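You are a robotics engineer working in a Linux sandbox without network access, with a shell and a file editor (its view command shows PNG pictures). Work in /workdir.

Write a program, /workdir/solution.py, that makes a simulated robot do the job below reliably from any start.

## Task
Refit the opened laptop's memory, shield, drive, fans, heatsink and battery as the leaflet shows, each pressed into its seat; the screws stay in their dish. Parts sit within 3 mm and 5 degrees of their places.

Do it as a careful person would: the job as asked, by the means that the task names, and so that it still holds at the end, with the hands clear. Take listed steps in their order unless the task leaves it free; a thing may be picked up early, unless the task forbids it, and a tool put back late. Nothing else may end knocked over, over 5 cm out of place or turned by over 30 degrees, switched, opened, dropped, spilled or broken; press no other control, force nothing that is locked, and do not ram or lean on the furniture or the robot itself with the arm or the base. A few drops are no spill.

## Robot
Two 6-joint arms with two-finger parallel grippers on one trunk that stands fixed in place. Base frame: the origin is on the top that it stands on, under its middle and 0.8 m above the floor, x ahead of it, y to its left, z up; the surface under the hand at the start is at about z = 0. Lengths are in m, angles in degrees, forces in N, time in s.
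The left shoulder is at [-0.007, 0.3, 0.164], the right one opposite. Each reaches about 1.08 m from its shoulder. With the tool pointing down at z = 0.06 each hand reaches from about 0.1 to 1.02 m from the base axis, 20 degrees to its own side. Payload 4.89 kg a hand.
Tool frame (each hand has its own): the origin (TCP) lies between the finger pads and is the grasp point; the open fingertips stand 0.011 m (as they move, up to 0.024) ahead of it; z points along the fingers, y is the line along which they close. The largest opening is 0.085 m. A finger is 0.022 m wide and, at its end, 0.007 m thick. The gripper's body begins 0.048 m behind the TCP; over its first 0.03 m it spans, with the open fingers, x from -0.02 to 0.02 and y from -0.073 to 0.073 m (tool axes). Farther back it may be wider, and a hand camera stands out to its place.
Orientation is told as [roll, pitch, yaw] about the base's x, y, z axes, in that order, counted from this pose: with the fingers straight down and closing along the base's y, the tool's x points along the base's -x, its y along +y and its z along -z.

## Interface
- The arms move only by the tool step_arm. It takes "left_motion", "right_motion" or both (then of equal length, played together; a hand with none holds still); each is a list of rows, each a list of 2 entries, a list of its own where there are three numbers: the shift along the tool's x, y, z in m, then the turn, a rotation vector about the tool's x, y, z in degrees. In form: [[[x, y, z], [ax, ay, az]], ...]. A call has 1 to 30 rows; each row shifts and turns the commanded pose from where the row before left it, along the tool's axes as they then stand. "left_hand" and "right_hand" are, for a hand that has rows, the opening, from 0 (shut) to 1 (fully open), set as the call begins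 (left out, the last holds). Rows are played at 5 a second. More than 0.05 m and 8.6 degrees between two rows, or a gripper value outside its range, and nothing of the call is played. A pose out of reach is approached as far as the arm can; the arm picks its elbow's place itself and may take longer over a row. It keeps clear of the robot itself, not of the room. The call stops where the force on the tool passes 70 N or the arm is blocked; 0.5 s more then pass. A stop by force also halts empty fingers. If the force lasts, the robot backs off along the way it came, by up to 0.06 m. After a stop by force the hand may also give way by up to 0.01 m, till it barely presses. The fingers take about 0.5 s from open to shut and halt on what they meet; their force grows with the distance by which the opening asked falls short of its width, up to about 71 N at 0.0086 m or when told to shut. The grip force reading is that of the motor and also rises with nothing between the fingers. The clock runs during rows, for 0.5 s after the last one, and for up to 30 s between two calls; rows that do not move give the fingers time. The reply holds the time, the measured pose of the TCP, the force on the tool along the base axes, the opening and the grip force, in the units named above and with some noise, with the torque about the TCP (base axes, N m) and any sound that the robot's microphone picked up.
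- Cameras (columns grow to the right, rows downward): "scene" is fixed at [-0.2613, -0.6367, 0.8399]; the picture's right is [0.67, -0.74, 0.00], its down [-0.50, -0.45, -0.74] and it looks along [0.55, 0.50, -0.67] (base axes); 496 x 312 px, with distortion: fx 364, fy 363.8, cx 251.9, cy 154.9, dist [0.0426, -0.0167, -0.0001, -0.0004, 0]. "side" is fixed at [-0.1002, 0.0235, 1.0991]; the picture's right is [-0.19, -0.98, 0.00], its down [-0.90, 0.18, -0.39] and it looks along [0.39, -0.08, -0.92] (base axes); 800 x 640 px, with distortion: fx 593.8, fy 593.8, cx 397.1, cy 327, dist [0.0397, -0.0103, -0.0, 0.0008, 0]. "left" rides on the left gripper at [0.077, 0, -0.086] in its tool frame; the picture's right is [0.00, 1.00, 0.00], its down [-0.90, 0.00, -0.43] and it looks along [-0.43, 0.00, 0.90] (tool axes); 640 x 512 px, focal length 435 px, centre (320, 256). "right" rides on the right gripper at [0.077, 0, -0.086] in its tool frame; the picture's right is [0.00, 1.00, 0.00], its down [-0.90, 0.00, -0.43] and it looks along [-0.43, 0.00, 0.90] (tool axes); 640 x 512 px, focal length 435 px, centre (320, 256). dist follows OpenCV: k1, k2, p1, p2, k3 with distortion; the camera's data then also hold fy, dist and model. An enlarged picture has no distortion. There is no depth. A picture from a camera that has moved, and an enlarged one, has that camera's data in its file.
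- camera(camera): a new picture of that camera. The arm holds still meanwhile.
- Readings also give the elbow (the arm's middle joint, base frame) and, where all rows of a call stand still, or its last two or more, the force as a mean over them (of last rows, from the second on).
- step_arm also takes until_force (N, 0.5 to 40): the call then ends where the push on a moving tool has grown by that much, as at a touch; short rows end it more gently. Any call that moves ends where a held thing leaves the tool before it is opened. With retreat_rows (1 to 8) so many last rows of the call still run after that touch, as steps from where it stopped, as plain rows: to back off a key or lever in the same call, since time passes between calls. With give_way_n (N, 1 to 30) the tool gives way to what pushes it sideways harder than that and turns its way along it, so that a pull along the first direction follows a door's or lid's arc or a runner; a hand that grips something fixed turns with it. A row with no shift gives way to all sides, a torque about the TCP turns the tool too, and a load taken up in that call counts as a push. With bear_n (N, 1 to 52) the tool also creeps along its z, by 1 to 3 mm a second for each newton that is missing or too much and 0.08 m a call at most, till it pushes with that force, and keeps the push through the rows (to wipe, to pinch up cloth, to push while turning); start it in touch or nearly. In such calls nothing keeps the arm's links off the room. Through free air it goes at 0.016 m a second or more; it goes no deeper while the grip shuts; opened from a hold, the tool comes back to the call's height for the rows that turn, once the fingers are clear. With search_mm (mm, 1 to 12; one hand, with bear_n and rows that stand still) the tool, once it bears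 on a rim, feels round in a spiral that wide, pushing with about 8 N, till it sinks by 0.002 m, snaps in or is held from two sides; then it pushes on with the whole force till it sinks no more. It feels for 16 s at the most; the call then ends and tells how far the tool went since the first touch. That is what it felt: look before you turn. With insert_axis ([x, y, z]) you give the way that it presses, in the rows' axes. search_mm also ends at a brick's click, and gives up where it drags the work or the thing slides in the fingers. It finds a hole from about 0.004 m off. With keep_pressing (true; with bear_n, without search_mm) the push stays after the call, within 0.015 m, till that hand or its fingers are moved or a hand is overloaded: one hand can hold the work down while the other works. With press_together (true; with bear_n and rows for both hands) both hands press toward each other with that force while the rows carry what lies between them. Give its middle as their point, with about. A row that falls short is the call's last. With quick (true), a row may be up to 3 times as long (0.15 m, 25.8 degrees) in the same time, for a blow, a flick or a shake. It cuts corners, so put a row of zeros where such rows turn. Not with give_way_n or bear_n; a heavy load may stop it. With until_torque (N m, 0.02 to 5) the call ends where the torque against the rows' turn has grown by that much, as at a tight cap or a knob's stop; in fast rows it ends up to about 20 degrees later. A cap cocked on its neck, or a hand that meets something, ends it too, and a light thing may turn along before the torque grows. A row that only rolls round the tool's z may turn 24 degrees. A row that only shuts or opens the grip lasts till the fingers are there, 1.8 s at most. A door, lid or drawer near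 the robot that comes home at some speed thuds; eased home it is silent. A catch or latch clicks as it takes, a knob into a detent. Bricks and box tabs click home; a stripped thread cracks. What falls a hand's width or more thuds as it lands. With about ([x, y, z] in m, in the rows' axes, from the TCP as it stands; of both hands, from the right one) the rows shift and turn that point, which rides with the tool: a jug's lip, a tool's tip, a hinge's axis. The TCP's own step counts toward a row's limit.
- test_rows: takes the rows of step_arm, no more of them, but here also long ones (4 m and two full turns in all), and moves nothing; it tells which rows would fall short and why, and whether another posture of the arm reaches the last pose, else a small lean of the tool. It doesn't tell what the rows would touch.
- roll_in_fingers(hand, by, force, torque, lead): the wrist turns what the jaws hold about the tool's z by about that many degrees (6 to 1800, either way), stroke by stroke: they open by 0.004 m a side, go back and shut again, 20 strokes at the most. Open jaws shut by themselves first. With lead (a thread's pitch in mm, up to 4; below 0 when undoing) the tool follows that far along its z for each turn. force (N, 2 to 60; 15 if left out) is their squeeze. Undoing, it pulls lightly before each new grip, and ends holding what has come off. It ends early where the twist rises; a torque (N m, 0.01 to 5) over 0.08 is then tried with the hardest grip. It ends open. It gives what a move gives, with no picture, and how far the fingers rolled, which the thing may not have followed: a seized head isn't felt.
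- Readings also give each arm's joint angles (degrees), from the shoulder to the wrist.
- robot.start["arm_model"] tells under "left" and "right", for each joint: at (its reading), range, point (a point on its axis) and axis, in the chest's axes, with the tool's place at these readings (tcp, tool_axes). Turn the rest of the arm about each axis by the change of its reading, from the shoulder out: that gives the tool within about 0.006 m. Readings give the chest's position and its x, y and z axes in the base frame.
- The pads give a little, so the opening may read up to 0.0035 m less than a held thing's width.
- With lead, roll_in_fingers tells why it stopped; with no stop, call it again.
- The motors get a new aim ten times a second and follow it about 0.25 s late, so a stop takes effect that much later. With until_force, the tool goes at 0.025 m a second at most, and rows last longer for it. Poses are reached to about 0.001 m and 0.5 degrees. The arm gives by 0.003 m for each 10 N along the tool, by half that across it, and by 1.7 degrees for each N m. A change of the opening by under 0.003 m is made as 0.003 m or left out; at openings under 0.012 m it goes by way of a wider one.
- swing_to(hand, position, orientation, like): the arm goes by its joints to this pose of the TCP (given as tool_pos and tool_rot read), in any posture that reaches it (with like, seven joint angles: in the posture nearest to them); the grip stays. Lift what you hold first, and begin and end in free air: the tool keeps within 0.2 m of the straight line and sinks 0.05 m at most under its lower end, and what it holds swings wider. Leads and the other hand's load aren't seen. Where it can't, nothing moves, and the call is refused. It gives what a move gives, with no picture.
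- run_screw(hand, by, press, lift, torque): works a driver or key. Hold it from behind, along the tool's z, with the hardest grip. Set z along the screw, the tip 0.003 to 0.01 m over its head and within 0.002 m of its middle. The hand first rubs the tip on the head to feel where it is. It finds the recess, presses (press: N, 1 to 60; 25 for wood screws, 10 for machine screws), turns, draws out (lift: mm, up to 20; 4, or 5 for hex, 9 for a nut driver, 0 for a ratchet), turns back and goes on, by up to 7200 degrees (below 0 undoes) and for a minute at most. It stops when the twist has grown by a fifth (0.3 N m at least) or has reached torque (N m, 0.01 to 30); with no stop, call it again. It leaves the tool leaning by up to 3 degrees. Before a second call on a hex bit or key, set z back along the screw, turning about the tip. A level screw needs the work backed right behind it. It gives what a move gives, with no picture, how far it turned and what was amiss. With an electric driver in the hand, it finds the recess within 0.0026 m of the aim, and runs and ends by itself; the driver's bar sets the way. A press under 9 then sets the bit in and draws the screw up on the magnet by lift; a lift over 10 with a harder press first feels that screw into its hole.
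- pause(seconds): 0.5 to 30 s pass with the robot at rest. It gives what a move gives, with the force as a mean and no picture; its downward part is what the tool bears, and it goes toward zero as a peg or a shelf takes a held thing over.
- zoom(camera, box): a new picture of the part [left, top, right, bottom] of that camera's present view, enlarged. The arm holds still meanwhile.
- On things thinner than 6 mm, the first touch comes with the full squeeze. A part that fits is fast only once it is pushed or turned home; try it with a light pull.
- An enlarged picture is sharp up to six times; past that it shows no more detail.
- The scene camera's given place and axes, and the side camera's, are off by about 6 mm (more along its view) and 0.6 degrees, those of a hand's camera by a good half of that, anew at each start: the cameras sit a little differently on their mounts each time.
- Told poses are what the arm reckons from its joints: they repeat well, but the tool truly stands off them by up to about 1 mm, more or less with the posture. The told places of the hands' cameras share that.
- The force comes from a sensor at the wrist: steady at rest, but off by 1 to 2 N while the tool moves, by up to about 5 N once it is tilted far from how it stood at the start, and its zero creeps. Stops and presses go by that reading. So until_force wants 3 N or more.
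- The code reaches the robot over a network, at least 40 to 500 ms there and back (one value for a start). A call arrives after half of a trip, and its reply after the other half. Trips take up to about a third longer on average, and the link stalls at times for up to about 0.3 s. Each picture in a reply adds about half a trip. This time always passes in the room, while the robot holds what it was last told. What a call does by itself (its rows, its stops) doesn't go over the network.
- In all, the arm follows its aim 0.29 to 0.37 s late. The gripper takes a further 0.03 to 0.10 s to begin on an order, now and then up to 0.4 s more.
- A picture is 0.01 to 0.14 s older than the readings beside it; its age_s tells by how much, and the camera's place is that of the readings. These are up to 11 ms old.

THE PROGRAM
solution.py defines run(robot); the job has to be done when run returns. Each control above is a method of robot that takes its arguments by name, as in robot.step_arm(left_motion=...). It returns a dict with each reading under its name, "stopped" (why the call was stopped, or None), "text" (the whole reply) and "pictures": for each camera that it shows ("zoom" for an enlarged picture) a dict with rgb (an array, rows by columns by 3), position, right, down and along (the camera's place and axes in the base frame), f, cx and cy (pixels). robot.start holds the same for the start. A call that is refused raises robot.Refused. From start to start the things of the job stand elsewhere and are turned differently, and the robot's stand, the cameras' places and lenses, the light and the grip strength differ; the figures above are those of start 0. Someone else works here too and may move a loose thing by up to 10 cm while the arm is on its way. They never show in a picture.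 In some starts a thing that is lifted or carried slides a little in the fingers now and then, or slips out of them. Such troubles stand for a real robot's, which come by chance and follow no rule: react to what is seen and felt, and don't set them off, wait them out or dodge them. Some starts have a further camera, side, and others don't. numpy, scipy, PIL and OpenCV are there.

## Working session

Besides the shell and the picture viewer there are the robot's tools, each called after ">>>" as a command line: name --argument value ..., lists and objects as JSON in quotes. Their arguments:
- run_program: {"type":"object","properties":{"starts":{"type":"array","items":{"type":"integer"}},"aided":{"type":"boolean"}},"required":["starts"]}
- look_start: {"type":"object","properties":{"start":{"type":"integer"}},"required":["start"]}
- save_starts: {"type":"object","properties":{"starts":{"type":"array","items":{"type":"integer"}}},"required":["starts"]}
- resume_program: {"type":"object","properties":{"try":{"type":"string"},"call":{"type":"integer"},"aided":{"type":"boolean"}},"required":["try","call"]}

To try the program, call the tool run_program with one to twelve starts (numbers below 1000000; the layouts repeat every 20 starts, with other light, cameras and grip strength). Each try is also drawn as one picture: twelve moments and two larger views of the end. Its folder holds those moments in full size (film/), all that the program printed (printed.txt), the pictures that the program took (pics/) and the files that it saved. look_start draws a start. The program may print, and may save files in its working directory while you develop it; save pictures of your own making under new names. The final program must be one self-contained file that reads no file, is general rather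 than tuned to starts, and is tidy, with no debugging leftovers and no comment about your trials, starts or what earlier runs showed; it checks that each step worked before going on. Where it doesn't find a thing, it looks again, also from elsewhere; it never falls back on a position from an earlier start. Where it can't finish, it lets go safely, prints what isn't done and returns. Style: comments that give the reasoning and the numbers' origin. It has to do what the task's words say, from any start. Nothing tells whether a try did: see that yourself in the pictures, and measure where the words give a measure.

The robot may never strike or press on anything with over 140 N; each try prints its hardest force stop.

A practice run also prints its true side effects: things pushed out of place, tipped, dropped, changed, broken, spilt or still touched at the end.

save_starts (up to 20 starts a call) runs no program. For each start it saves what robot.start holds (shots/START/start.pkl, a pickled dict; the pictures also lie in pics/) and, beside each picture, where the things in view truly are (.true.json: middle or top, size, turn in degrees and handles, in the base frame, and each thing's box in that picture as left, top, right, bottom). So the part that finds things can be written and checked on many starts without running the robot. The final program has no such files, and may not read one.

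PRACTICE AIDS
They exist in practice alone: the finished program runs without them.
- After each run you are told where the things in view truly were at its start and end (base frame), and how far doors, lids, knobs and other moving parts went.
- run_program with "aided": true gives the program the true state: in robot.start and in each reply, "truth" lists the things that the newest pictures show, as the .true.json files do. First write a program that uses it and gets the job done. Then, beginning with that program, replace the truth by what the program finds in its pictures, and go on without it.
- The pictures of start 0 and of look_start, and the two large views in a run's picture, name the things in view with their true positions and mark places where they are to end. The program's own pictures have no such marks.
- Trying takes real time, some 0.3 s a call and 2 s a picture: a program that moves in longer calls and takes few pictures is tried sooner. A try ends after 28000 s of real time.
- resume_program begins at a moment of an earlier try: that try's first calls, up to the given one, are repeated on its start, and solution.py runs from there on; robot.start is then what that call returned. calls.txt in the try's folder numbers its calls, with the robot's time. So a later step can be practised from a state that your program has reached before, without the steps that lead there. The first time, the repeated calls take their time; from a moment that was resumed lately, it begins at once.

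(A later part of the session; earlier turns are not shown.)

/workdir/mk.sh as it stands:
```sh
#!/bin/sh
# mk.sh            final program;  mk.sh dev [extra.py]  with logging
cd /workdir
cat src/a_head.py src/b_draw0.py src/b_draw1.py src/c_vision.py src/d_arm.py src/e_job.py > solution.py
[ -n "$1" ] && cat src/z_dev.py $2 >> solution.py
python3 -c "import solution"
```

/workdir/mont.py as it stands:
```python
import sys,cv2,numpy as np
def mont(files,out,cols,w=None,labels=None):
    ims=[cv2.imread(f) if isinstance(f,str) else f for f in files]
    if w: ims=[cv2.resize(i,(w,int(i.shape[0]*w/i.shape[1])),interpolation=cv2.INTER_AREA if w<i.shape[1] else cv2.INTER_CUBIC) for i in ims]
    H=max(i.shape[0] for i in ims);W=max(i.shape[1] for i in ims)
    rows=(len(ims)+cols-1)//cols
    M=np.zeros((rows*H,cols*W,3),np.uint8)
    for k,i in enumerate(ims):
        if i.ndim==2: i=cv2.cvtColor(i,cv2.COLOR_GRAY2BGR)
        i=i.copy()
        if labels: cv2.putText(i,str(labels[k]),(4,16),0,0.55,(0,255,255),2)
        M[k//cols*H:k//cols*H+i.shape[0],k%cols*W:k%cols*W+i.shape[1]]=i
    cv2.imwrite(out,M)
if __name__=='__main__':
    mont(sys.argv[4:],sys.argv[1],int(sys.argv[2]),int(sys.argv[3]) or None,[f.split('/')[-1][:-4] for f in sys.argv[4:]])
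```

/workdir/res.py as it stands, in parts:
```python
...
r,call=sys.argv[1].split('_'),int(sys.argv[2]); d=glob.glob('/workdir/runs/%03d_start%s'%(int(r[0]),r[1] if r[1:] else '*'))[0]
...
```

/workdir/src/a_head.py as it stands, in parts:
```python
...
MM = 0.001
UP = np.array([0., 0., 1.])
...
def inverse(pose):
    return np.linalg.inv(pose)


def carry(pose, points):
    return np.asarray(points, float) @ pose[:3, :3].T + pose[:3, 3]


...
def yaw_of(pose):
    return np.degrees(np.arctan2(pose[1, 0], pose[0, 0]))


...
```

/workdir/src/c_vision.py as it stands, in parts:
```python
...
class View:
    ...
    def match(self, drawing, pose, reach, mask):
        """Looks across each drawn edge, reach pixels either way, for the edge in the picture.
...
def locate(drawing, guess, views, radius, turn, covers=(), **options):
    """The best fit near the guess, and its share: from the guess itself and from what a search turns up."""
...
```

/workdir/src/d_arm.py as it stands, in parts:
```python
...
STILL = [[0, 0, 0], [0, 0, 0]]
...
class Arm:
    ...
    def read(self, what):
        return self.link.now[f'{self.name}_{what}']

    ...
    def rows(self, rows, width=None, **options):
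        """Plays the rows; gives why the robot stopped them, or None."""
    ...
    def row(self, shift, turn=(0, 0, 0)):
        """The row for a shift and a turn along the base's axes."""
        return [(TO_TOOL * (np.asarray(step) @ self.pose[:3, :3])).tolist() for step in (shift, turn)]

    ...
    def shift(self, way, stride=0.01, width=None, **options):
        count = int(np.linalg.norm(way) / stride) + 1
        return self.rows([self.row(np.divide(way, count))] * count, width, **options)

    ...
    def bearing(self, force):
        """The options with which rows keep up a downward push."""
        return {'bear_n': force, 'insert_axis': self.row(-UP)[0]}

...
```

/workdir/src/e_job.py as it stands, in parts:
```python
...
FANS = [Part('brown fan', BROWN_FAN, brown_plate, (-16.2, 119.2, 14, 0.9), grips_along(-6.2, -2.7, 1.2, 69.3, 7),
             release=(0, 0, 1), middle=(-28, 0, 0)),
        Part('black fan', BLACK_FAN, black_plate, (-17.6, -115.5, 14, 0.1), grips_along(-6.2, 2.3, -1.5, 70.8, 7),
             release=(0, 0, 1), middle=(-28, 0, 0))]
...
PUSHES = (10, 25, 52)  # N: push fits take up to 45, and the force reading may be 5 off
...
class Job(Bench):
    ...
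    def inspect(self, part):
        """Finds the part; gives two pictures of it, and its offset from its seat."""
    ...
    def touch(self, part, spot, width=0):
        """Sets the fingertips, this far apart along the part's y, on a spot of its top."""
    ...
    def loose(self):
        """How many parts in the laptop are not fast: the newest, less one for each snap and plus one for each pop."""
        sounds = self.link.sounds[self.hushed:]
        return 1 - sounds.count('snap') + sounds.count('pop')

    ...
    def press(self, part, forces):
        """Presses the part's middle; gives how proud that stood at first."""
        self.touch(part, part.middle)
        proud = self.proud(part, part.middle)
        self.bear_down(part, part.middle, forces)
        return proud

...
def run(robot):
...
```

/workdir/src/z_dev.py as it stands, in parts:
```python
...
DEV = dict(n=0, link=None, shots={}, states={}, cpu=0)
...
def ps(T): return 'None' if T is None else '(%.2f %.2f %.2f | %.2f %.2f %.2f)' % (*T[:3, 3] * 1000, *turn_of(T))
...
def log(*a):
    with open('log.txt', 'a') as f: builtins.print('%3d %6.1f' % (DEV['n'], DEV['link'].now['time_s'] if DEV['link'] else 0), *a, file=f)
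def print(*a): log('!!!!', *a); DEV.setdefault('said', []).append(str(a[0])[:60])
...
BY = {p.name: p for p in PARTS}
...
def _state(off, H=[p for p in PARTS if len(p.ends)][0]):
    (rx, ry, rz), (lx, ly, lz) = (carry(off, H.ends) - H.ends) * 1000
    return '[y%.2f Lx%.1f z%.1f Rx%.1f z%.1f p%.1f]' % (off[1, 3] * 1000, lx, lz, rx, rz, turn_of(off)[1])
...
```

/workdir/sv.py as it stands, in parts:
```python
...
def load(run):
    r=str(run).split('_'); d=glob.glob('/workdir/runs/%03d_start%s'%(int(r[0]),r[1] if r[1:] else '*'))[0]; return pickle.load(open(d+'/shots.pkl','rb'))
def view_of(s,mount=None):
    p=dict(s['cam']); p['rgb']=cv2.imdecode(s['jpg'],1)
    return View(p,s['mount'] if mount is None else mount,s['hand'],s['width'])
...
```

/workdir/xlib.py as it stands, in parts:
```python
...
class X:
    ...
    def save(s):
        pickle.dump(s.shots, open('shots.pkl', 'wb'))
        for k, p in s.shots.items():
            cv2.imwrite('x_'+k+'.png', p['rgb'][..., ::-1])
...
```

```bash
cd /workdir && cat res.py && cat > hx.txt <<'EOF'
H = BY['heatsink']
def S():
    s = ''.join(w[0] for w in job.link.sounds[DEV.get('h', 0):]); DEV['h'] = len(job.link.sounds); return s
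S()
def say(tag): builtins.print(tag, 'tip', carry(inverse(job.laptop), job.arm.tip) * 1000, 'F', job.arm.read('contact_force'), S())
def push(f, way=(0, 0, 0), n=8, **k):
    job.arm.rows([job.arm.row(job.laptop[:3, :3] @ np.multiply(way, MM / 4))] * 4 + [STILL] * (n - 4), **k, **job.arm.bearing(f)); say('%g %s' % (f, way))
def up():
    job.arm.shift(UP * 0.003, 0.0005); say('up'); job.arm.shift(UP * 0.03, 0.005); job.link.call('pause', seconds=2); say('clear')
def see(): builtins.print(_state(job.inspect(H)[1]), 'loose', job.loose(), S())
EOF
(cat hx.txt; cat <<'EOF'
see()
job.touch(H, H.middle); say('touch')
for f in (10, 25, 18, 12, 8, 5, 3, 2, 1): push(f, give_way_n=1)
up(); see()
EOF
) | python3 res.py 98_44 523
```

```text
# res.py RUN CALL < body : builds solution.py that goes on from that call with the job's state
import sys,pickle,glob,os,textwrap
r,call=sys.argv[1].split('_'),int(sys.argv[2]); d=glob.glob('/workdir/runs/%03d_start%s'%(int(r[0]),r[1] if r[1:] else '*'))[0]
st=pickle.load(open(d+'/states.pkl','rb'))[call]
open('/workdir/extra.py','w').write('\ndef dev_run(robot):\n    job = restore(robot, %r, %d); arm = job.arm\n'%(st,call)+textwrap.indent(sys.stdin.read(),'    '))
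os.system('/workdir/mk.sh dev extra.py'); print(os.path.relpath(d,'/workdir'),call)
runs/098_start44 523
```

>>> resume_program --try "runs/098_start44" --call 523 --aided true

```text
start 44: the program ran to its end; ended at 1232 s after 27 calls; force stops 0; side effects: none; picture: runs/104_start44/film.png
truly, at the start (base frame, m): memory module middle [0.235, 0.12, 0.016], turned -90.0 degrees; memory shield middle [0.17, 0.12, 0.013], turned -90.0 degrees; teal ssd middle [0.203, 0.025, 0.016], turned 0.0 degrees; brown cooling fan middle [0.191, 0.317, 0.018], turned -90.0 degrees; black cooling fan middle [0.195, 0.227, 0.018], turned -90.0 degrees; heatsink middle [0.342, 0.181, 0.016], turned -90.0 degrees; laptop battery middle [0.474, -0.43, 0.005], turned -90.0 degrees; red antenna lead middle [0.362, -0.503, 0.045], turned to 150.0 degrees (shut 0.0, open 150.0); laptop leaflet middle [0.58, -0.044, 0.133], turned -90.0 degrees; bit magnetiser middle [0.435, -0.021, 0.01], turned -90.0 degrees; red screwdriver middle [0.33, -0.062, 0.007], turned 98.0 degrees; usb board ribbon cable middle [0.331, -0.38, 0.009], turned to -0.0 degrees (shut 0.0, open 50.0); white antenna lead middle [0.271, -0.104, 0.005], turned to 0.0 degrees (shut 0.0, open 150.0); laptop parts rest middle [0.265, 0.175, 0.008], turned -90.0 degrees; sensor ribbon cable middle [0.327, -0.35, 0.01], turned to -0.0 degrees (shut 0.0, open 50.0); steel tweezers middle [0.323, -0.537, 0.005], turned -90.0 degrees
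truly, at the end (base frame, m): memory module middle [0.227, -0.269, 0.012], turned -90.0 degrees; memory shield middle [0.224, -0.269, 0.012], turned -90.0 degrees; teal ssd middle [0.189, -0.303, 0.012], turned -90.0 degrees; brown cooling fan middle [0.271, -0.182, 0.011], turned -90.0 degrees; black cooling fan middle [0.274, -0.407, 0.011], turned -92.0 degrees; heatsink middle [0.262, -0.3, 0.011], turned -90.0 degrees; laptop battery middle [0.474, -0.43, 0.005], turned -90.0 degrees; opened laptop middle [0.298, -0.3, 0.012], turned -90.0 degrees; keyboard connector latch middle [0.314, -0.314, 0.012], turned to -0.0 degrees (shut 0.0, open 90.0); blue precision screwdriver middle [0.152, -0.287, 0.011], turned 1.0 degrees; backlight connector latch middle [0.315, -0.339, 0.012], turned to -0.0 degrees (shut 0.0, open 90.0); laptop lid middle [0.299, -0.3, 0.003], turned to -0.0 degrees (shut 0.0, open 135.0); touchpad connector latch middle [0.314, -0.276, 0.012], turned to -0.0 degrees (shut 0.0, open 90.0); sensor connector latch middle [0.315, -0.35, 0.012], turned to -0.0 degrees (shut 0.0, open 90.0); backlight ribbon cable middle [0.326, -0.339, 0.01], turned to -0.0 degrees (shut 0.0, open 50.0); usb board connector latch middle [0.314, -0.379, 0.012], turned to -0.0 degrees (shut 0.0, open 90.0)
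truly, parts that move: red antenna lead turns from 0 (shut) to 150 (open) degrees: 150 at the start, 150 to 150 on the way, 150 at the end; usb board ribbon cable turns from 0 (shut) to 50 (open) degrees: -0 at the start, -0 to -0 on the way, -0 at the end; white antenna lead turns from 0 (shut) to 150 (open) degrees: 0 at the start, 0 to 0 on the way, 0 at the end; sensor ribbon cable turns from 0 (shut) to 50 (open) degrees: -0 at the start, -0 to -0 on the way, 0 at the end; right fan wheel turns from 0 (shut) to 360 (open) degrees: -0 at the start, -0.3 to 0.2 on the way, -0.2 at the end; backlight ribbon cable turns from 0 (shut) to 50 (open) degrees: -0 at the start, -0 to -0 on the way, -0 at the end; audio board connector latch turns from 0 (shut) to 90 (open) degrees: -0 at the start, -0 to -0 on the way, -0 at the end; audio board ribbon cable turns from 0 (shut) to 50 (open) degrees: -0 at the start, -0 to -0 on the way, -0 at the end
[y-0.26 Lx-1.1 z2.7 Rx0.6 z-0.9 p0.0] loose 1 
touch tip [-24.94   3.23  14.17] F [1.0, 0.4, 1.1] 
10 (0, 0, 0) tip [-24.94   3.14  14.07] F [0.6, 1.0, 10.9] 
25 (0, 0, 0) tip [-24.96   3.14  14.07] F [0.8, -1.7, 24.4] s
18 (0, 0, 0) tip [-24.86   3.17  14.07] F [0.0, -0.6, 18.9] 
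12 (0, 0, 0) tip [-24.91   3.15  14.07] F [0.0, 0.2, 11.2] 
8 (0, 0, 0) tip [-24.89   3.52  14.27] F [0.1, -0.6, 9.8] p
5 (0, 0, 0) tip [-25.23   3.81  14.47] F [0.1, 0.2, 4.0] s
3 (0, 0, 0) tip [-25.33   3.61  14.27] F [0.5, 0.3, 4.1] p
2 (0, 0, 0) tip [-25.33   3.61  14.37] F [0.7, -0.2, 1.6] 
1 (0, 0, 0) tip [-25.33   3.61  14.77] F [0.5, 0.3, 0.7] 
up tip [-25.33   3.61  17.77] F [0.4, -0.2, 0.4] 
clear tip [-26.     3.56  48.07] F [0.6, -0.2, -0.3] 
[y-0.18 Lx-1.0 z2.6 Rx0.2 z-0.9 p0.2] loose 1 
real 94 s; 0 troubles; ssssspsppssspspsp 5 seated
```

```bash
cd /workdir && sed -n 1,60p src/b_draw1.py | cut -c1-200 | grep -n -A14 -i 'HEATSINK\|_FAN' | head -80; ls runs/104_start44/pics | head -30
```

```text
53:BROWN_FAN = Drawing(fan([
54-    (32.9, 32.9), (-49.5, 31.2), (-50.2, 2.6), (-48.4, -9.2), (-43.7, -18.9), (-37.3, -26.7), (-28, -33),
55-    (-18.2, -36.2), (-7, -37.4), (4.3, -36.2), (14.8, -32.3), (23.7, -26.2), (29.7, -18.7), (33.2, -10.3),
56-    (34.1, -2.3), (32.7, 6.3), (29.6, 12.4)]))
57-
58:BLACK_FAN = Drawing(fan([
59-    (31, -17.6), (33.9, -12.4), (35.1, -4.4), (34.7, 4.2), (32.5, 13.5), (26.8, 24.4), (19.8, 30.8), (7.7, 35.6),
60-    (-4.5, 37.8), (-16.5, 36.8), (-28, 33.3), (-37.7, 26.7), (-45.1, 17.8), (-49.8, 7.8), (-51.2, -1.2),
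586_left.json
586_left.png
588_left.json
588_left.png
609_left.json
609_left.png
611_left.json
611_left.png
```

```bash
cd /workdir && python3 -c "
from PIL import Image
a=Image.open('runs/104_start44/pics/609_left.png'); a.resize((1280,1024),Image.LANCZOS).save('v/a.png')"; sed -n 60,106p src/b_draw1.py | cut -c1-170
```

```text
    (-4.5, 37.8), (-16.5, 36.8), (-28, 33.3), (-37.7, 26.7), (-45.1, 17.8), (-49.8, 7.8), (-51.2, -1.2),
    (-50.1, -10.9), (-50.4, -32), (32, -34.1)]))

HEATSINK = Drawing([
    # pipes and fins
    line([(-33.7, 164.1), (-40.6, 158.8), (-45.8, 151.4), (-48.5, 142), (-48.8, 109.8), (-46.4, 101.5), (-41.7, 94.1),
          (-9.4, 67.6)], -0.6, DARK, 1.5),
    line([(1, 72), (-35.1, 101.4), (-39, 109.7), (-38.8, 139.2)], -0.6, DARK, 1.5),
    line([(-52.7, -70), (-52, -140.2), (-47.7, -151.8), (-40.6, -160.3), (-32.6, -165.2)], -0.7, DARK, 1.5),
    line([(-32.7, -145.6), (-35.3, -139.3), (-36.4, -74.4), (-34.8, -69.9)], -0.4, DARK, 1.5),
    line([(-30.8, 151.6), (49, 153)], -0.3, DARK, 5), line([(56.3, 152.6), (56.5, 170.6)], 0.2, DARK),
    line([(55.2, -168), (55.2, -155)], 0.3, DARK),
    # the pipes' flat tops, which still show inside the dark laptop
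    line([(8.5, 69.2), (10.2, -14.9), (8.8, -21.3), (4.6, -26.9), (-42.8, -55.2), (-48.7, -61.6), (-51.6, -70),
          (-51, -136.9), (-49, -146.8), (-41.7, -157.9), (-29.8, -165.6)], -0.6, BRIGHT),
    line([(-46.1, -85.5), (-46.3, -70.5), (-43.7, -63.5), (-38.9, -58.9), (7.7, -31), (13.2, -24.5), (15.8, -16.4),
          (14.3, 69.2)], -0.4, BRIGHT),
    line([(-12.5, -49), (-35.3, -62), (-40.7, -67.4), (-42.6, -74.7), (-42.3, -85.5)], -0.5, BRIGHT),
    line([(-28.6, -150.4), (-34.2, -144.7), (-36.5, -137.1), (-37.5, -73.3), (-34.8, -67.5), (-9.9, -53.1)],
         -0.4, BRIGHT),
    line([(50.4, -162.9), (-23.1, -161.4)], -0.9, BRIGHT), line([(50.4, -154.3), (-23.1, -152.9)], -0.8, BRIGHT),
    line([(50.8, 171.7), (-22, 167.2)], 0.3, BRIGHT),
    # plates and spring arms
    line([(-7.3, 64.7), (-10.4, 55.5), (-8.7, 2)], -2.3, DARK, 0.5),
    line([(-4.2, -10.5), (-35, -11.7), (-35.2, -25.4)], -2.6, DARK, 0.5),
    line([(-42.6, -35.2), (-56.6, -35.5), (-55.9, -67.5)], -2.2, DARK, 0.5),
    line([(-14.9, -76.8), (-3.6, -61.9), (8.2, -53.8)], -1.6, DARK, 0.5),
    line([(12.9, -54), (13.3, -61.7), (29, -61.6), (29.6, -12.9), (21.8, -12.8)], -2.3, DARK, 0.5),
    line([(21.9, 0), (40.8, 0.6), (40.8, 47.4), (19.9, 46.5)], -2.3, DARK, 0.5),
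    line([(19.7, 64.2), (19.2, 73.9), (2.8, 72.5)], -2.3, DARK, 0.5),
    # label, black pads, copper ring
    box(-48.6, -38.3, -137.6, -86.3, 0.7, BRIGHT), box(-6.5, -1.5, -17.5, -10.7, -1.9, DARK),
    box(-42.8, -37.5, 139.1, 145, 0, DARK), ring(27.6, 23.4, 3.5, -1, BRIGHT),
], outline=[(57, 176), (-34, 176), (-49, 145), (-49, 103), (-10, 66), (-11, -10), (-35, -11), (-57, -35), (-53, -145),
            (-33, -178), (57, -178), (57, -146), (-35, -143), (-35, -72), (-19, -82), (12, -58), (30, -62), (30, 0),
            (41, 0), (41, 47), (20, 74), (1, 73), (-38, 106), (-38, 148), (57, 151)])

BATTERY = Drawing([  # body, label, plug
    box(-31, 31, -142, 142, 0, DARK, 6), box(-15.3, 15.1, -130.3, -93.5, 0, BRIGHT),
    box(-57.3, -52.9, 54.8, 70.8, -2.7, BRIGHT),
    # In the hand its ends are out of sight: the lead's white wire and the marks between the cells stand in for them.
    line([(-52, 61.5), (-42, 60.9), (-32, 58.7)], -1.8, BRIGHT), line([(-32, 60.9), (-42, 63.1), (-52, 63.7)], -1.8, BRIGHT),
    *(line([(x, y + side * 0.55), (x - side * 6, y + side * 0.55)], 0, DARK)
      for y in (-71, 71) for side in (-1, 1) for x in (side * 3 - 27.5, side * 3 + 27.5)),
], outline=[(31, 142), (-31, 142), (-31, 71), (-58, 71), (-58, 53), (-31, 53), (-31, -142), (31, -142)])
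```

View /workdir/v/a.png

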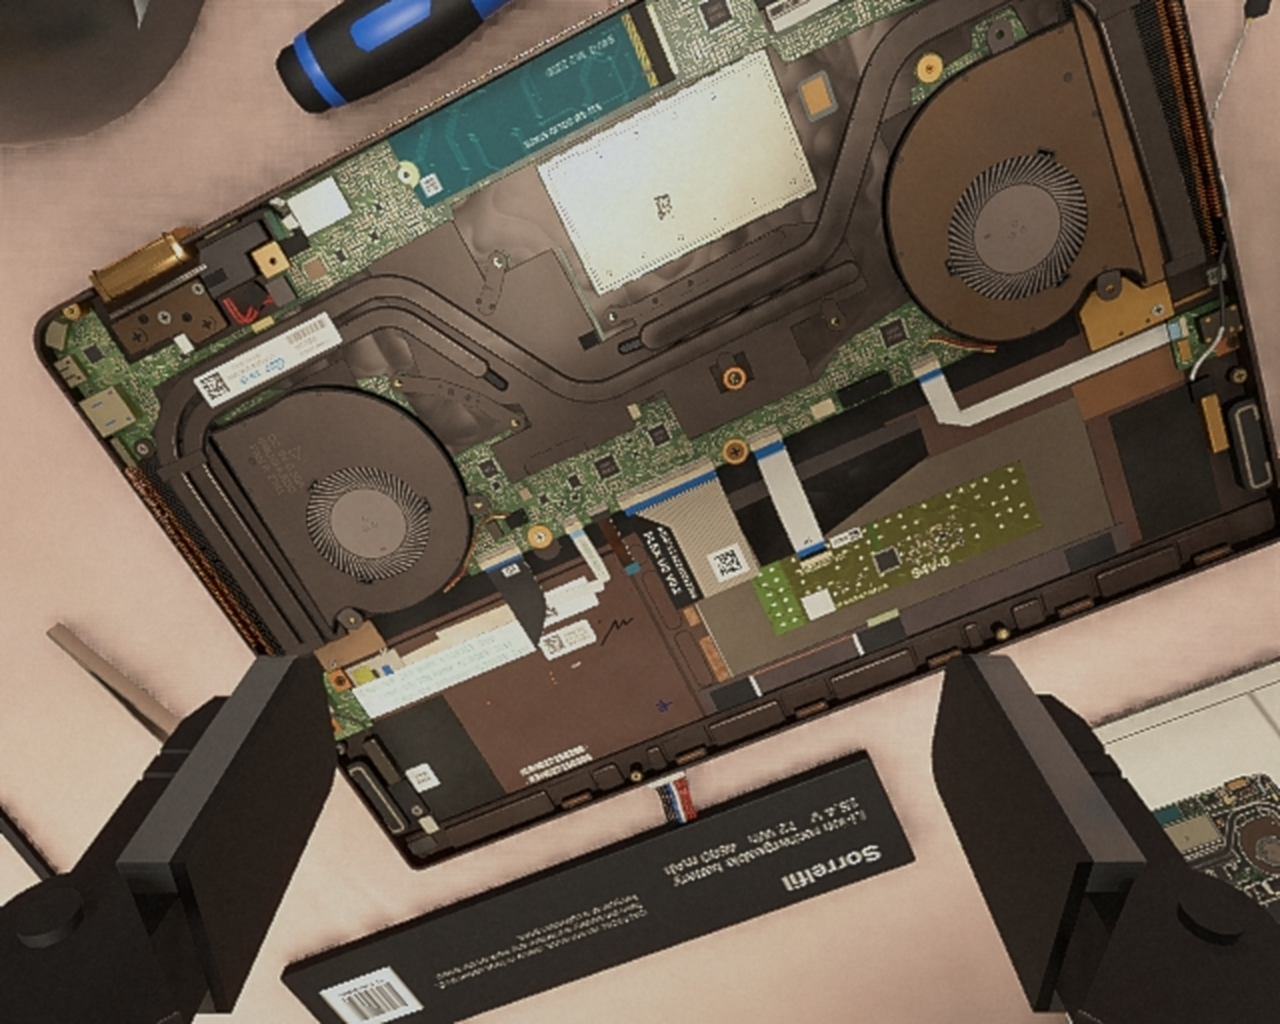

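```bash
cd /workdir && (cat hx.txt; cat <<'EOF'
for f in FANS:
    job.places[f] = job.laptop @ job.seated[f]
    builtins.print(f.name, 'was', ps(inverse(f.seat) @ job.seated[f]), 'now', ps(job.inspect(f)[1]))
for f in FANS[::-1]:
    for spot in ((20, 0, 0), (-10, 24, 0), (-10, -22, 0)):
        job.touch(f, np.multiply(spot, MM)); say('%s %s' % (f.name, spot))
        for n in (12, 5, 2): push(n, give_way_n=2)
        job.arm.shift(UP * 0.03, 0.005); say('up')
EOF
) | python3 res.py 98_44 523; grep -h 'TRUE.*black' runs/098_start4[0-7]/log.txt | grep -v '0.018\]' | cut -c1-100 | awk '{print $7,$8,$9,$10}' | tr '\n' ';'
```

```text
runs/098_start44 523
[0.274, -0.407, 0.012] -90.0;[0.274, -0.408, 0.011] -90.0;[0.274, -0.408, 0.012] -90.0;[0.274, -0.408, 0.011] -90.0;[0.274, 0.193, 0.012] -90.0;[0.274, 0.192, 0.011] -90.0;[0.275, -0.408, 0.012] -90.0;[0.275, -0.408, 0.011] -90.0;[0.274, -0.407, 0.012] -89.0;[0.274, -0.408, 0.011] -89.0;[0.274, -0.407, 0.012] -90.0;[0.274, -0.408, 0.011] -90.0;[0.274, -0.407, 0.012] -89.0;[0.274, -0.408, 0.011] -89.0;[0.274, -0.408, 0.012] -89.0;[0.274, -0.408, 0.011] -89.0;
```

>>> resume_program --try "runs/098_start44" --call 523 --aided true

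```text
start 44: the program ran to its end; ended at 1322 s after 69 calls; force stops 0; side effects: none; picture: runs/105_start44/film.png
truly, at the start (base frame, m): memory module middle [0.235, 0.12, 0.016], turned -90.0 degrees; memory shield middle [0.17, 0.12, 0.013], turned -90.0 degrees; teal ssd middle [0.203, 0.025, 0.016], turned 0.0 degrees; brown cooling fan middle [0.191, 0.317, 0.018], turned -90.0 degrees; black cooling fan middle [0.195, 0.227, 0.018], turned -90.0 degrees; heatsink middle [0.342, 0.181, 0.016], turned -90.0 degrees; laptop battery middle [0.474, -0.43, 0.005], turned -90.0 degrees; red antenna lead middle [0.362, -0.503, 0.045], turned to 150.0 degrees (shut 0.0, open 150.0); laptop leaflet middle [0.58, -0.044, 0.133], turned -90.0 degrees; bit magnetiser middle [0.435, -0.021, 0.01], turned -90.0 degrees; red screwdriver middle [0.33, -0.062, 0.007], turned 98.0 degrees; usb board ribbon cable middle [0.331, -0.38, 0.009], turned to -0.0 degrees (shut 0.0, open 50.0); white antenna lead middle [0.271, -0.104, 0.005], turned to 0.0 degrees (shut 0.0, open 150.0); laptop parts rest middle [0.265, 0.175, 0.008], turned -90.0 degrees; sensor ribbon cable middle [0.327, -0.35, 0.01], turned to -0.0 degrees (shut 0.0, open 50.0); steel tweezers middle [0.323, -0.537, 0.005], turned -90.0 degrees
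truly, at the end (base frame, m): memory shield middle [0.224, -0.269, 0.012], turned -90.0 degrees; teal ssd middle [0.189, -0.303, 0.012], turned -90.0 degrees; brown cooling fan middle [0.271, -0.182, 0.011], turned -90.0 degrees; black cooling fan middle [0.274, -0.407, 0.011], turned -92.0 degrees; heatsink middle [0.262, -0.3, 0.011], turned -90.0 degrees; laptop battery middle [0.474, -0.43, 0.005], turned -90.0 degrees; left fan wheel middle [0.283, -0.179, 0.011], turned to -0.7 degrees (shut 0.0, open 360.0); audio board ribbon cable middle [0.325, -0.217, 0.01], turned to -0.0 degrees (shut 0.0, open 50.0); touchpad ribbon cable middle [0.337, -0.276, 0.009], turned to -0.0 degrees (shut 0.0, open 50.0); white antenna lead middle [0.271, -0.103, 0.005], turned to 0.0 degrees (shut 0.0, open 150.0); opened laptop middle [0.298, -0.3, 0.012], turned -90.0 degrees; laptop lid middle [0.299, -0.3, 0.003], turned to -0.0 degrees (shut 0.0, open 135.0); keyboard connector latch middle [0.314, -0.314, 0.012], turned to -0.0 degrees (shut 0.0, open 90.0); keyboard ribbon cable middle [0.338, -0.314, 0.009], turned to -0.0 degrees (shut 0.0, open 50.0); backlight connector latch middle [0.315, -0.339, 0.012], turned to -0.0 degrees (shut 0.0, open 90.0); backlight ribbon cable middle [0.326, -0.339, 0.01], turned to -0.0 degrees (shut 0.0, open 50.0)
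truly, parts that move: red antenna lead turns from 0 (shut) to 150 (open) degrees: 150 at the start, 150 to 150 on the way, 150 at the end; usb board ribbon cable turns from 0 (shut) to 50 (open) degrees: -0 at the start, -0 to -0 on the way, -0 at the end; white antenna lead turns from 0 (shut) to 150 (open) degrees: 0 at the start, 0 to 0 on the way, 0 at the end; sensor ribbon cable turns from 0 (shut) to 50 (open) degrees: -0 at the start, -0 to -0 on the way, -0 at the end; right fan wheel turns from 0 (shut) to 360 (open) degrees: -0.2 at the start, -0.2 to -0.2 on the way, -0.2 at the end; keyboard connector latch turns from 0 (shut) to 90 (open) degrees: -0 at the start, -0 to -0 on the way, -0 at the end; laptop lid turns from 0 (shut) to 135 (open) degrees: -0 at the start, -0 to -0 on the way, -0 at the end; keyboard ribbon cable turns from 0 (shut) to 50 (open) degrees: -0 at the start, -0 to -0 on the way, -0 at the end
brown fan was (-0.11 -0.05 -0.19 | -0.16 -0.51 0.02) now (0.09 -0.10 -0.05 | -0.26 0.47 -0.69)
black fan was (-0.07 0.06 -0.03 | -0.78 0.31 0.21) now (-0.07 0.01 0.08 | -1.30 0.22 -1.74)
black fan (20, 0, 0) tip [   2.25 -115.95   14.09] F [1.0, 0.4, 2.1] 
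12 (0, 0, 0) tip [   2.24 -115.94   13.99] F [0.4, -0.2, 12.2] 
5 (0, 0, 0) tip [   2.15 -115.9    14.09] F [0.9, 0.8, 5.1] 
2 (0, 0, 0) tip [   2.15 -115.95   14.09] F [0.9, 0.0, 1.6] 
up tip [   1.92 -115.95   43.49] F [1.1, 0.8, 1.3] 
black fan (-10, 24, 0) tip [-26.92 -90.92  14.06] F [0.5, -0.3, 2.0] 
12 (0, 0, 0) tip [-26.98 -91.01  14.06] F [-0.3, 0.5, 12.0] 
5 (0, 0, 0) tip [-26.98 -90.91  14.06] F [0.6, -1.5, 5.8] 
2 (0, 0, 0) tip [-27.26 -90.42  14.06] F [0.3, -0.2, 1.4] 
up tip [-27.49 -90.02  43.86] F [1.0, -0.4, 1.0] 
black fan (-10, -22, 0) tip [ -17.01 -137.69   14.99] F [0.4, -0.2, 1.8] 
12 (0, 0, 0) tip [ -17.01 -137.66   14.79] F [0.6, -0.3, 11.4] 
5 (0, 0, 0) tip [ -17.01 -137.39   14.89] F [-0.1, 0.8, 4.6] 
2 (0, 0, 0) tip [ -17.11 -137.34   14.99] F [0.6, -0.4, 1.6] 
up tip [ -17.24 -136.88   44.89] F [0.6, 0.2, -0.7] 
brown fan (20, 0, 0) tip [  4.01 119.71  13.97] F [1.0, 0.0, 0.9] 
12 (0, 0, 0) tip [  4.09 119.73  13.87] F [-0.5, 0.6, 11.4] 
5 (0, 0, 0) tip [  4.05 119.68  13.97] F [1.3, -1.7, 4.3] 
2 (0, 0, 0) tip [  3.71 120.01  13.87] F [0.9, -0.1, 0.5] 
up tip [  3.38 120.21  43.57] F [1.6, -0.3, 0.5] 
brown fan (-10, 24, 0) tip [-26.35 142.93  13.84] F [0.9, 0.2, 1.1] 
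12 (0, 0, 0) tip [-26.31 142.99  13.84] F [0.0, 0.4, 11.8] 
5 (0, 0, 0) tip [-26.31 142.99  13.84] F [1.1, -1.8, 7.2] 
2 (0, 0, 0) tip [-26.55 143.84  14.14] F [0.2, 0.5, 3.3] 
up tip [-26.88 144.04  43.94] F [0.6, 0.3, -0.1] 
brown fan (-10, -22, 0) tip [-26.5   97.03  13.94] F [0.3, -0.2, 1.9] 
12 (0, 0, 0) tip [-26.46  97.05  13.94] F [-0.3, -0.1, 11.8] 
5 (0, 0, 0) tip [-26.66  97.49  13.94] F [0.8, -1.7, 3.5] 
2 (0, 0, 0) tip [-26.6   97.54  13.74] F [-0.1, 0.3, 3.4] 
up tip [-26.83  97.94  43.64] F [1.2, 0.0, 0.0] 
real 237 s; 0 troubles; ssssspsppsssp 5 seated
```

```bash
cd /workdir && (cat hx.txt; cat <<'EOF'
def fans():
    for f in FANS:
        job.places[f] = job.laptop @ job.seated[f]
        builtins.print(f.name, 'now', ps(job.inspect(f)[1]))
job.touch(H, H.middle); say('touch')
push(10, give_way_n=2)
for i in range(4): push(10, (0, 1, 0))
push(10, give_way_n=2); push(25, give_way_n=2); push(10, give_way_n=2); push(2, give_way_n=2)
up(); see(); fans()
for f in FANS: job.press(f, PUSHES[:1]); say(f.name)
see()
EOF
) | python3 res.py 98_44 523
```

```text
runs/098_start44 523
```

>>> resume_program --try "runs/098_start44" --call 523 --aided true

```text
start 44: the program ran to its end; ended at 1304 s after 62 calls; force stops 0; side effects: none; picture: runs/106_start44/film.png
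truly, at the start (base frame, m): memory module middle [0.235, 0.12, 0.016], turned -90.0 degrees; memory shield middle [0.17, 0.12, 0.013], turned -90.0 degrees; teal ssd middle [0.203, 0.025, 0.016], turned 0.0 degrees; brown cooling fan middle [0.191, 0.317, 0.018], turned -90.0 degrees; black cooling fan middle [0.195, 0.227, 0.018], turned -90.0 degrees; heatsink middle [0.342, 0.181, 0.016], turned -90.0 degrees; laptop battery middle [0.474, -0.43, 0.005], turned -90.0 degrees; red antenna lead middle [0.362, -0.503, 0.045], turned to 150.0 degrees (shut 0.0, open 150.0); laptop leaflet middle [0.58, -0.044, 0.133], turned -90.0 degrees; bit magnetiser middle [0.435, -0.021, 0.01], turned -90.0 degrees; red screwdriver middle [0.33, -0.062, 0.007], turned 98.0 degrees; usb board ribbon cable middle [0.331, -0.38, 0.009], turned to -0.0 degrees (shut 0.0, open 50.0); white antenna lead middle [0.271, -0.104, 0.005], turned to 0.0 degrees (shut 0.0, open 150.0); laptop parts rest middle [0.265, 0.175, 0.008], turned -90.0 degrees; sensor ribbon cable middle [0.327, -0.35, 0.01], turned to -0.0 degrees (shut 0.0, open 50.0); steel tweezers middle [0.323, -0.537, 0.005], turned -90.0 degrees
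truly, at the end (base frame, m): memory shield middle [0.224, -0.269, 0.012], turned -90.0 degrees; teal ssd middle [0.189, -0.303, 0.012], turned -90.0 degrees; brown cooling fan middle [0.271, -0.182, 0.011], turned -90.0 degrees; black cooling fan middle [0.274, -0.407, 0.011], turned -92.0 degrees; heatsink middle [0.262, -0.3, 0.011], turned -90.0 degrees; laptop battery middle [0.474, -0.43, 0.005], turned -90.0 degrees; opened laptop middle [0.298, -0.3, 0.012], turned -90.0 degrees; keyboard connector latch middle [0.314, -0.314, 0.012], turned to -0.0 degrees (shut 0.0, open 90.0); blue precision screwdriver middle [0.152, -0.287, 0.011], turned 1.0 degrees; backlight connector latch middle [0.315, -0.339, 0.012], turned to -0.0 degrees (shut 0.0, open 90.0); laptop lid middle [0.299, -0.3, 0.003], turned to -0.0 degrees (shut 0.0, open 135.0); touchpad connector latch middle [0.314, -0.276, 0.012], turned to -0.0 degrees (shut 0.0, open 90.0); sensor connector latch middle [0.315, -0.35, 0.012], turned to -0.0 degrees (shut 0.0, open 90.0); backlight ribbon cable middle [0.326, -0.339, 0.01], turned to -0.0 degrees (shut 0.0, open 50.0); sensor ribbon cable middle [0.327, -0.35, 0.01], turned to 0.0 degrees (shut 0.0, open 50.0); usb board connector latch middle [0.314, -0.379, 0.012], turned to -0.0 degrees (shut 0.0, open 90.0)
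truly, parts that move: red antenna lead turns from 0 (shut) to 150 (open) degrees: 150 at the start, 150 to 150 on the way, 150 at the end; usb board ribbon cable turns from 0 (shut) to 50 (open) degrees: -0 at the start, -0 to -0 on the way, -0 at the end; white antenna lead turns from 0 (shut) to 150 (open) degrees: 0 at the start, 0 to 0 on the way, 0 at the end; sensor ribbon cable turns from 0 (shut) to 50 (open) degrees: -0 at the start, -0 to -0 on the way, 0 at the end; right fan wheel turns from 0 (shut) to 360 (open) degrees: -0.2 at the start, -0.3 to -0.2 on the way, -0.2 at the end; keyboard connector latch turns from 0 (shut) to 90 (open) degrees: -0 at the start, -0 to -0 on the way, -0 at the end; laptop lid turns from 0 (shut) to 135 (open) degrees: -0 at the start, -0 to -0 on the way, -0 at the end; keyboard ribbon cable turns from 0 (shut) to 50 (open) degrees: -0 at the start, -0 to -0 on the way, 0 at the end
touch tip [-25.23   3.47  14.51] F [1.4, 0.4, 1.9] 
10 (0, 0, 0) tip [-25.23   3.39  14.41] F [1.3, 0.0, 9.4] 
10 (0, 1, 0) tip [-25.27   3.36  14.41] F [1.5, -0.6, 9.4] 
10 (0, 1, 0) tip [-25.17   4.06  14.21] F [1.7, -1.3, 9.2] 
10 (0, 1, 0) tip [-25.07   4.86  14.21] F [1.1, -1.5, 9.2] 
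10 (0, 1, 0) tip [-25.17   5.82  14.31] F [-0.8, -3.5, 10.3] 
10 (0, 0, 0) tip [-25.27   5.76  14.31] F [0.8, -1.8, 8.5] 
25 (0, 0, 0) tip [-25.21   5.86  14.21] F [-0.6, 0.5, 25.1] sp
10 (0, 0, 0) tip [-25.25   6.25  14.51] F [-0.2, -0.9, 11.1] s
2 (0, 0, 0) tip [-25.55   7.17  14.31] F [1.2, -0.4, 1.8] pp
up tip [-25.55   7.47  17.31] F [0.9, 0.1, 1.1] 
clear tip [-25.44   7.2   47.11] F [0.8, -0.2, 0.8] 
[y-0.21 Lx0.2 z-0.1 Rx-0.0 z-1.0 p0.1] loose 2 
brown fan now (0.05 -0.05 -0.10 | -0.17 0.35 -0.72)
black fan now (0.09 0.25 -0.13 | -1.14 0.81 -1.95)
brown fan tip [-44.3  119.63  43.41] F [1.5, 0.8, 0.1] 
black fan tip [ -45.89 -113.89   43.12] F [0.9, -0.1, 0.2] s
[y-0.32 Lx0.1 z-0.3 Rx0.1 z-1.0 p0.2] loose 1 
real 167 s; 0 troubles; ssssspsppssspspspps 5 seated
```

```bash
cd /workdir && cat sv.py | head -30; sed -n 1,175p src/c_vision.py
```

```text
# show views of a run with their fits:  sv.py run n1 n2 ... [-c crop] [-k scale]
import sys,pickle,glob,cv2,numpy as np
import dv
from dv import *
def load(run):
    r=str(run).split('_'); d=glob.glob('/workdir/runs/%03d_start%s'%(int(r[0]),r[1] if r[1:] else '*'))[0]; return pickle.load(open(d+'/shots.pkl','rb'))
def view_of(s,mount=None):
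    p=dict(s['cam']); p['rgb']=cv2.imdecode(s['jpg'],1)
    return View(p,s['mount'] if mount is None else mount,s['hand'],s['width'])
if __name__=='__main__':
    a=sys.argv[1:]; raw='-r' in a; crop='-c' in a; k=2
    if '-k' in a: k=float(a[a.index('-k')+1]); del a[a.index('-k'):a.index('-k')+2]
    a=[x for x in a if x[0]!='-']; S=load(a[0]); ims=[]
    for n in map(int,a[1:]):
        s=S[n]; v=view_of(s); im=cv2.resize(np.uint8(255*(cv2.imdecode(s['jpg'],1)/255)**0.75),None,fx=k,fy=k,interpolation=cv2.INTER_CUBIC)[...,::-1].copy()
        if not raw:
            for f in s['fits']:
                im=overlay(v,getattr(dv,f['name']),f['pose'],k,[(getattr(dv,d),T) for d,T in f['covers']],im)
        ims.append(im)
    mont(ims,'v/a.png',min(len(ims),2 if len(ims)<5 else 3),None,a[1:])
# ---------------------------------------------------------------- seeing

class View:
    """A picture from a hand camera, in which drawings can be searched for and measured."""

    def __init__(self, picture, mount, hand, width):
        self.rgb = cv2.GaussianBlur(picture['rgb'].astype(np.float32), (0, 0), 0.7)
        self.slopes = [cv2.Sobel(self.rgb, -1, *way, scale=1 / 8) for way in ((1, 0), (0, 1))]
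        # Most of a picture is plain, so its lower quartile of slopes is the camera's grain.
        self.faint = max(1.0, 3 * np.percentile(np.hypot(*self.slopes).mean(2), 25))
        axes = np.stack([picture['right'], picture['down'], picture['along']], 1)
        self.told = frame(picture['position'], Rotation.from_matrix(axes).as_rotvec(degrees=True))
        self.mount = mount  # the camera's true place on the hand; shared, so calibrating mends old views too
        self.searched = set()  # the parts that were sought in it
        self.focal = picture['f']
        self.centre = np.array([picture['cx'], picture['cy']]) - 0.5
        self.clear = np.zeros(self.rgb.shape[:2], np.uint8)
        self.clear[3:-3, 3:-3] = 1
        for side in (-1, 1):
            finger = [(x, side * y, z) for x in (-0.012, 0.012) for y in (width / 2, width / 2 + 0.008)
                      for z in (-tip_ahead(width), 0.02)]
            knuckle = [(x, side * y, 0.025) for x in (-0.015, 0.015) for y in (0.4 * width, width / 2 + 0.045)]
            self.block(self.clear, cv2.convexHull(np.float32(self.pixels(hand, finger + knuckle)))[:, 0])

    @property
    def camera(self):
        return self.told @ self.mount

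    def pixels(self, pose, points):
        seen = carry(inverse(self.camera) @ pose, points)
        return self.centre + self.focal * seen[..., :2] / np.maximum(seen[..., 2:], 0.01)

    @staticmethod
    def block(mask, corners):
        corners = [np.int32(np.round(corners))]
        cv2.fillPoly(mask, corners, 0)
        cv2.polylines(mask, corners, True, 0, 7)

    def mask(self, covers):
        """The pixels that neither the fingers nor the (drawing, pose) pairs in covers hide."""
        mask = self.clear.copy()
        for drawing, pose in covers:
            self.block(mask, self.pixels(pose, drawing.outline))
        return mask

    @staticmethod
    def sample(image, pixels, how=cv2.INTER_LINEAR):
        return cv2.remap(image, np.float32(pixels), None, how)

    def colours(self, pose, x0, x1, y0, y1):
        """Red, green and blue at 49 spots of a patch (mm) on a thing's top."""
        spots = np.stack(np.broadcast_arrays(np.linspace(x0, x1, 7)[None], np.linspace(y0, y1, 7)[:, None], 0), -1)
        return self.sample(self.rgb, self.pixels(pose, spots * MM)).reshape(-1, 3) + 1

    def search(self, drawing, guess, radius, turn, covers=(), count=1):
        """The likeliest poses within radius and turn of the guess, best first.

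        The picture is laid flat at the thing's height, and its edge directions are correlated with the
        drawing's. Clutter has no favourite direction and sums to nothing, whatever the light.
        """
        pixel = (self.camera[2, 3] - guess[2, 3]) / self.focal
        cell = max(pixel, np.clip(radius / 8, drawing.size / 120, max(drawing.size / 40, 0.002)))
        half, span, fine = int(drawing.size / cell) + 2, int(radius / cell) + 1, round(cell / pixel)
        cells = 2 * (half + span) + 1
        axis = ((np.arange(cells * fine) + 0.5) / fine - cells / 2) * cell
        grid = np.stack(np.broadcast_arrays(axis[None], axis[:, None], np.median(drawing.points[:, 2])), -1)
        pixels = self.pixels(level(guess[:3, 3]), grid)
        flat = self.sample(self.rgb, pixels)
        slope = cv2.Sobel(flat, -1, 1, 0, scale=1 / 8) + 1j * cv2.Sobel(flat, -1, 0, 1, scale=1 / 8)
        power = (abs(slope) ** 2).mean(2) + (2 * self.faint) ** 2
        maps = np.dstack([slope.mean(2) / np.sqrt(power), (slope ** 2).mean(2) / power]).view(np.float32)
        maps *= self.sample(self.mask(covers), pixels, cv2.INTER_NEAREST)[..., None]
        maps = cv2.GaussianBlur(cv2.resize(maps, (cells, cells), interpolation=cv2.INTER_AREA), (0, 0), 0.6)
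        size = [fft.next_fast_len(cells)] * 2
        spectra = fft.fft2(maps.view(np.complex64).transpose(2, 0, 1), size)

        steps = int(np.radians(turn) * drawing.size / (1.5 * cell)) + 1
        yaws = np.linspace(-turn, turn, 2 * steps + 1)
        best, best_yaw = np.zeros((2, 2 * span + 1, 2 * span + 1))
        for yaw in yaws:
            axes = (level((0, 0, 0), yaw) @ guess)[:3, :3]
            spots = np.round(drawing.points @ axes[:2].T / cell).astype(int) + half
            outward = drawing.normals @ (axes[0] + 1j * axes[1])
            wanted = np.c_[-drawing.tones * outward, (drawing.tones == 0) * outward ** 2]
            pattern = np.zeros((2, 2 * half + 1, 2 * half + 1), np.complex64)
            np.add.at(pattern, (slice(None), spots[:, 1], spots[:, 0]), wanted.T)
            score = fft.ifft2((spectra * fft.fft2(pattern, size).conj()).sum(0)).real[:2 * span + 1, :2 * span + 1]
            best_yaw[score > best] = yaw
            best = np.maximum(best, score)

        poses = []
        while len(poses) < count and best.max() > 0:
            row, column = np.unravel_index(best.argmax(), best.shape)
            pose = level((0, 0, 0), best_yaw[row, column]) @ guess
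            pose[:3, 3] = guess[:3, 3] + cell * np.array([column - span, row - span, 0])
            # A wide search is coarse, too coarse to start a fit from.
            poses += self.search(drawing, pose, 2 * cell, 2 * (yaws[1] - yaws[0]), covers) if span > 16 else [pose]
            cv2.circle(best, (int(column), int(row)), 8, 0, -1)
        return poses

    def anywhere(self, drawing, height, count):
        """The likeliest poses in the whole picture, for a thing at about this height."""
        eye, way = self.camera[:3, 3], self.camera[:3, :3] @ [0, -0.2, 1]
        return self.search(drawing, level(eye + way * (height - eye[2]) / way[2]), 0.75 * eye[2], 180, count=count)

    def match(self, drawing, pose, reach, mask):
        """Looks across each drawn edge, reach pixels either way, for the edge in the picture.

        Gives the drawn points in sight, where each is seen, the way across it, and which were found.
        """
        points = drawing.points.copy()
        eye = (inverse(pose) @ self.camera)[:3, 3]
        # Where a side wall faces the camera, the outline that shows is its lower edge.
        points[:, 2] -= drawing.walls * (((eye - points) * drawing.normals).sum(1) > 0)
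        pixels = self.pixels(pose, points)
        sight = self.sample(mask, pixels[None], cv2.INTER_NEAREST)[0] > 0
        points, pixels, tones = points[sight], pixels[sight], drawing.tones[sight, None]
        if not sight.any():
            return points, pixels, pixels, sight[sight]
        along = self.pixels(pose, points + MM * np.cross(UP, drawing.normals[sight])) - pixels
        along /= np.linalg.norm(along, axis=1, keepdims=True)
        across = along[:, ::-1] * [-1, 1]
        offsets = np.arange(-reach - 1., reach + 2)
        rungs = pixels[:, None] + offsets[:, None] * across[:, None]
        slopes = np.stack([sum(self.sample(image, rungs + k * along[:, None], cv2.INTER_CUBIC) for k in (-2, 0, 2))
                           for image in self.slopes], -1) / 3
        rise, crosswise = (np.einsum('nkcd,nd->nkc', slopes, way) for way in (across, along))
        strength = np.where(tones, -tones * rise.mean(2), np.sqrt((rise ** 2).mean(2)))
        before, here, after = strength[:, :-2], strength[:, 1:-1], strength[:, 2:]
        peaks = (here > before) & (here >= after) & (here > self.faint + 2 * abs(crosswise[:, 1:-1]).mean(2))
        merit = peaks * np.sqrt(abs(here)) * np.exp(-(offsets[1:-1] / (reach + 1)) ** 2)
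        pick = np.arange(len(points)), merit.argmax(1)
        bend = np.minimum(before - 2 * here + after, -1e-6)[pick]
        shift = offsets[1:-1][pick[1]] + np.clip(0.5 * (before - after)[pick] / bend, -0.5, 0.5)
        return points, pixels + shift[:, None] * across, across, merit[pick] > 0


def fit(drawing, guess, views, covers=(), play=(0.002, 1.), whole=0.2):
    """Refines a pose by least squares over the edges; gives it with the share of them that fit.

    play is how far height (m) and tilt (degrees) are expected to differ from the guess. A few edges fit
    anywhere, so the share is counted out of at least the part whole of the drawing, in sight or not.
    """
    spread = [0.02, 0.02, play[0], play[1], play[1], 20.]
    masks = [view.mask(covers) for view in views]

    def posed(x):
        return guess @ frame(*np.split(x * spread, 2))

    def misses(x):
        pose = posed(x)
        return np.concatenate([((view.pixels(pose, points) - seen) * across).sum(1)[found]
                               for view, (points, seen, across, found) in zip(views, matches)])

    def costs(x):
        # Stray edges count less and less; neighbouring points err together, so ten count as one.
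        miss = misses(x) / (0.3 * reach)
        return np.r_[miss / (1 + miss ** 2) ** 0.4 / np.sqrt(10), x]

    x = np.zeros(6)
    for reach in (6, 4, 3, 2, 2):
        matches = [view.match(drawing, posed(x), reach, mask) for view, mask in zip(views, masks)]
        x = least_squares(costs, x, method='lm', max_nfev=50).x
    in_sight = sum(len(match[0]) for match in matches)
    return posed(x), (abs(misses(x)) < 1).sum() / max(in_sight, whole * len(drawing.points) * len(views))


def locate(drawing, guess, views, radius, turn, covers=(), **options):
    """The best fit near the guess, and its share: from the guess itself and from what a search turns up."""
    starts = [guess] + views[-1].search(drawing, guess, radius, turn, covers, count=2)
    found = [fit(drawing, start, views, covers, **options) for start in starts]
    # Long straight edges fit all along their length, so the guess is left only for something clearly better.
    return max(found, key=lambda item: item[1] + 0.02 * (item is found[0]))
```

```bash
cd /workdir && cat dv.py | head -12; cat > t_fans.py <<'EOF'
# t_fans.py RUN_START... : the fans' offsets in each heatsink inspection
import sys,re,glob
from sv import *
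import multiprocessing as mp
def one(run):
    S=load(run); r=run.split('_'); L=open('/workdir/runs/%03d_start%s/log.txt'%(int(r[0]),r[1])).read().split('\n'); out=['== '+run]; tag=[]
    for l in L:
        m=re.match(r'\s*(\d+)\s+[\d.]+ +(.*)',l)
        if not m: continue
        n,t=int(m[1]),m[2]
        if t.startswith('PRESSED'): tag.append(t.split()[1][:2]+(t.split()[2] if 'heat' in t else ''))
        if t.startswith('>>'): tag.append(t.split()[1])
        if t.startswith('CYCLE'): out[-1]+=' <= '+' '.join(t.split('[')[0].split()[1:4])[:22]
        if t.startswith('HSTATE'):
            f=[f for f in S[n]['fits'] if f['name']=='LAPTOP']
            if not f: continue
            f=f[-1]; views=[view_of(S[k]) for k in f['views']]; res=[]
            for p in FANS:
                T,sh=locate(p.drawing,f['pose']@p.seat,views,0.002,3,play=(0.0005,0.5)); o=inverse(f['pose']@p.seat)@T
                res.append('(%4.1f %4.1f %4.1f)'%(o[0,3]*1000,o[1,3]*1000,yaw_of(o)))
            out.append('%4d %s %s %s'%(n,' '.join(res),t[7:].split('loose')[0]+t.split('loose')[1][:2],' '.join(tag[-5:]))); tag=[]
    return '\n'.join(out)
if __name__=='__main__':
    with mp.Pool(6) as p: print('\n'.join(p.map(one,sys.argv[1:])))
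EOF
nproc; time python3 t_fans.py 103_0 103_5 103_12 103_4 98_44 | cut -c1-150
```

```text
import pickle,sys,time,glob,os
import numpy as np
np.set_printoptions(precision=3, suppress=True, linewidth=170)
for f in ('a_head','b_draw0','b_draw1','c_vision'):
    if os.path.exists('/workdir/src/%s.py'%f): exec(compile(open('/workdir/src/%s.py'%f).read(),f,'exec'))
from mont import mont
def attitude(yaw, lean=0., roll=0.):
    return Rotation.from_euler('xyz', [roll, lean, yaw], degrees=True).as_matrix() * [-1, 1, -1]
def toolof(p):
    ax=np.stack([p['right'],p['down'],p['along']],1)
    C=np.array([[0,1,0],[-0.903,0,-0.43],[-0.43,0,0.903]]).T
    R=Rotation.from_matrix(ax@C.T).as_matrix(); T=np.eye(4); T[:3,:3]=R; T[:3,3]=p['position']-R@[0.077,0,-0.086]
2multiprocessing.pool.RemoteTraceback: 
"""
Traceback (most recent call last):
  File "/workdir/t_fans.py", line 18, in one
    for p in FANS:
             ^^^^
NameError: name 'FANS' is not defined
"""

The above exception was the direct cause of the following exception:

Traceback (most recent call last):
  File "/workdir/t_fans.py", line 24, in <module>
    with mp.Pool(6) as p: print('\n'.join(p.map(one,sys.argv[1:])))
                                          ~~~~~^^^^^^^^^^^^^^^^^^
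NameError: name 'FANS' is not defined

real	0m0.647s
user	0m0.797s
sys	0m0.177s
```

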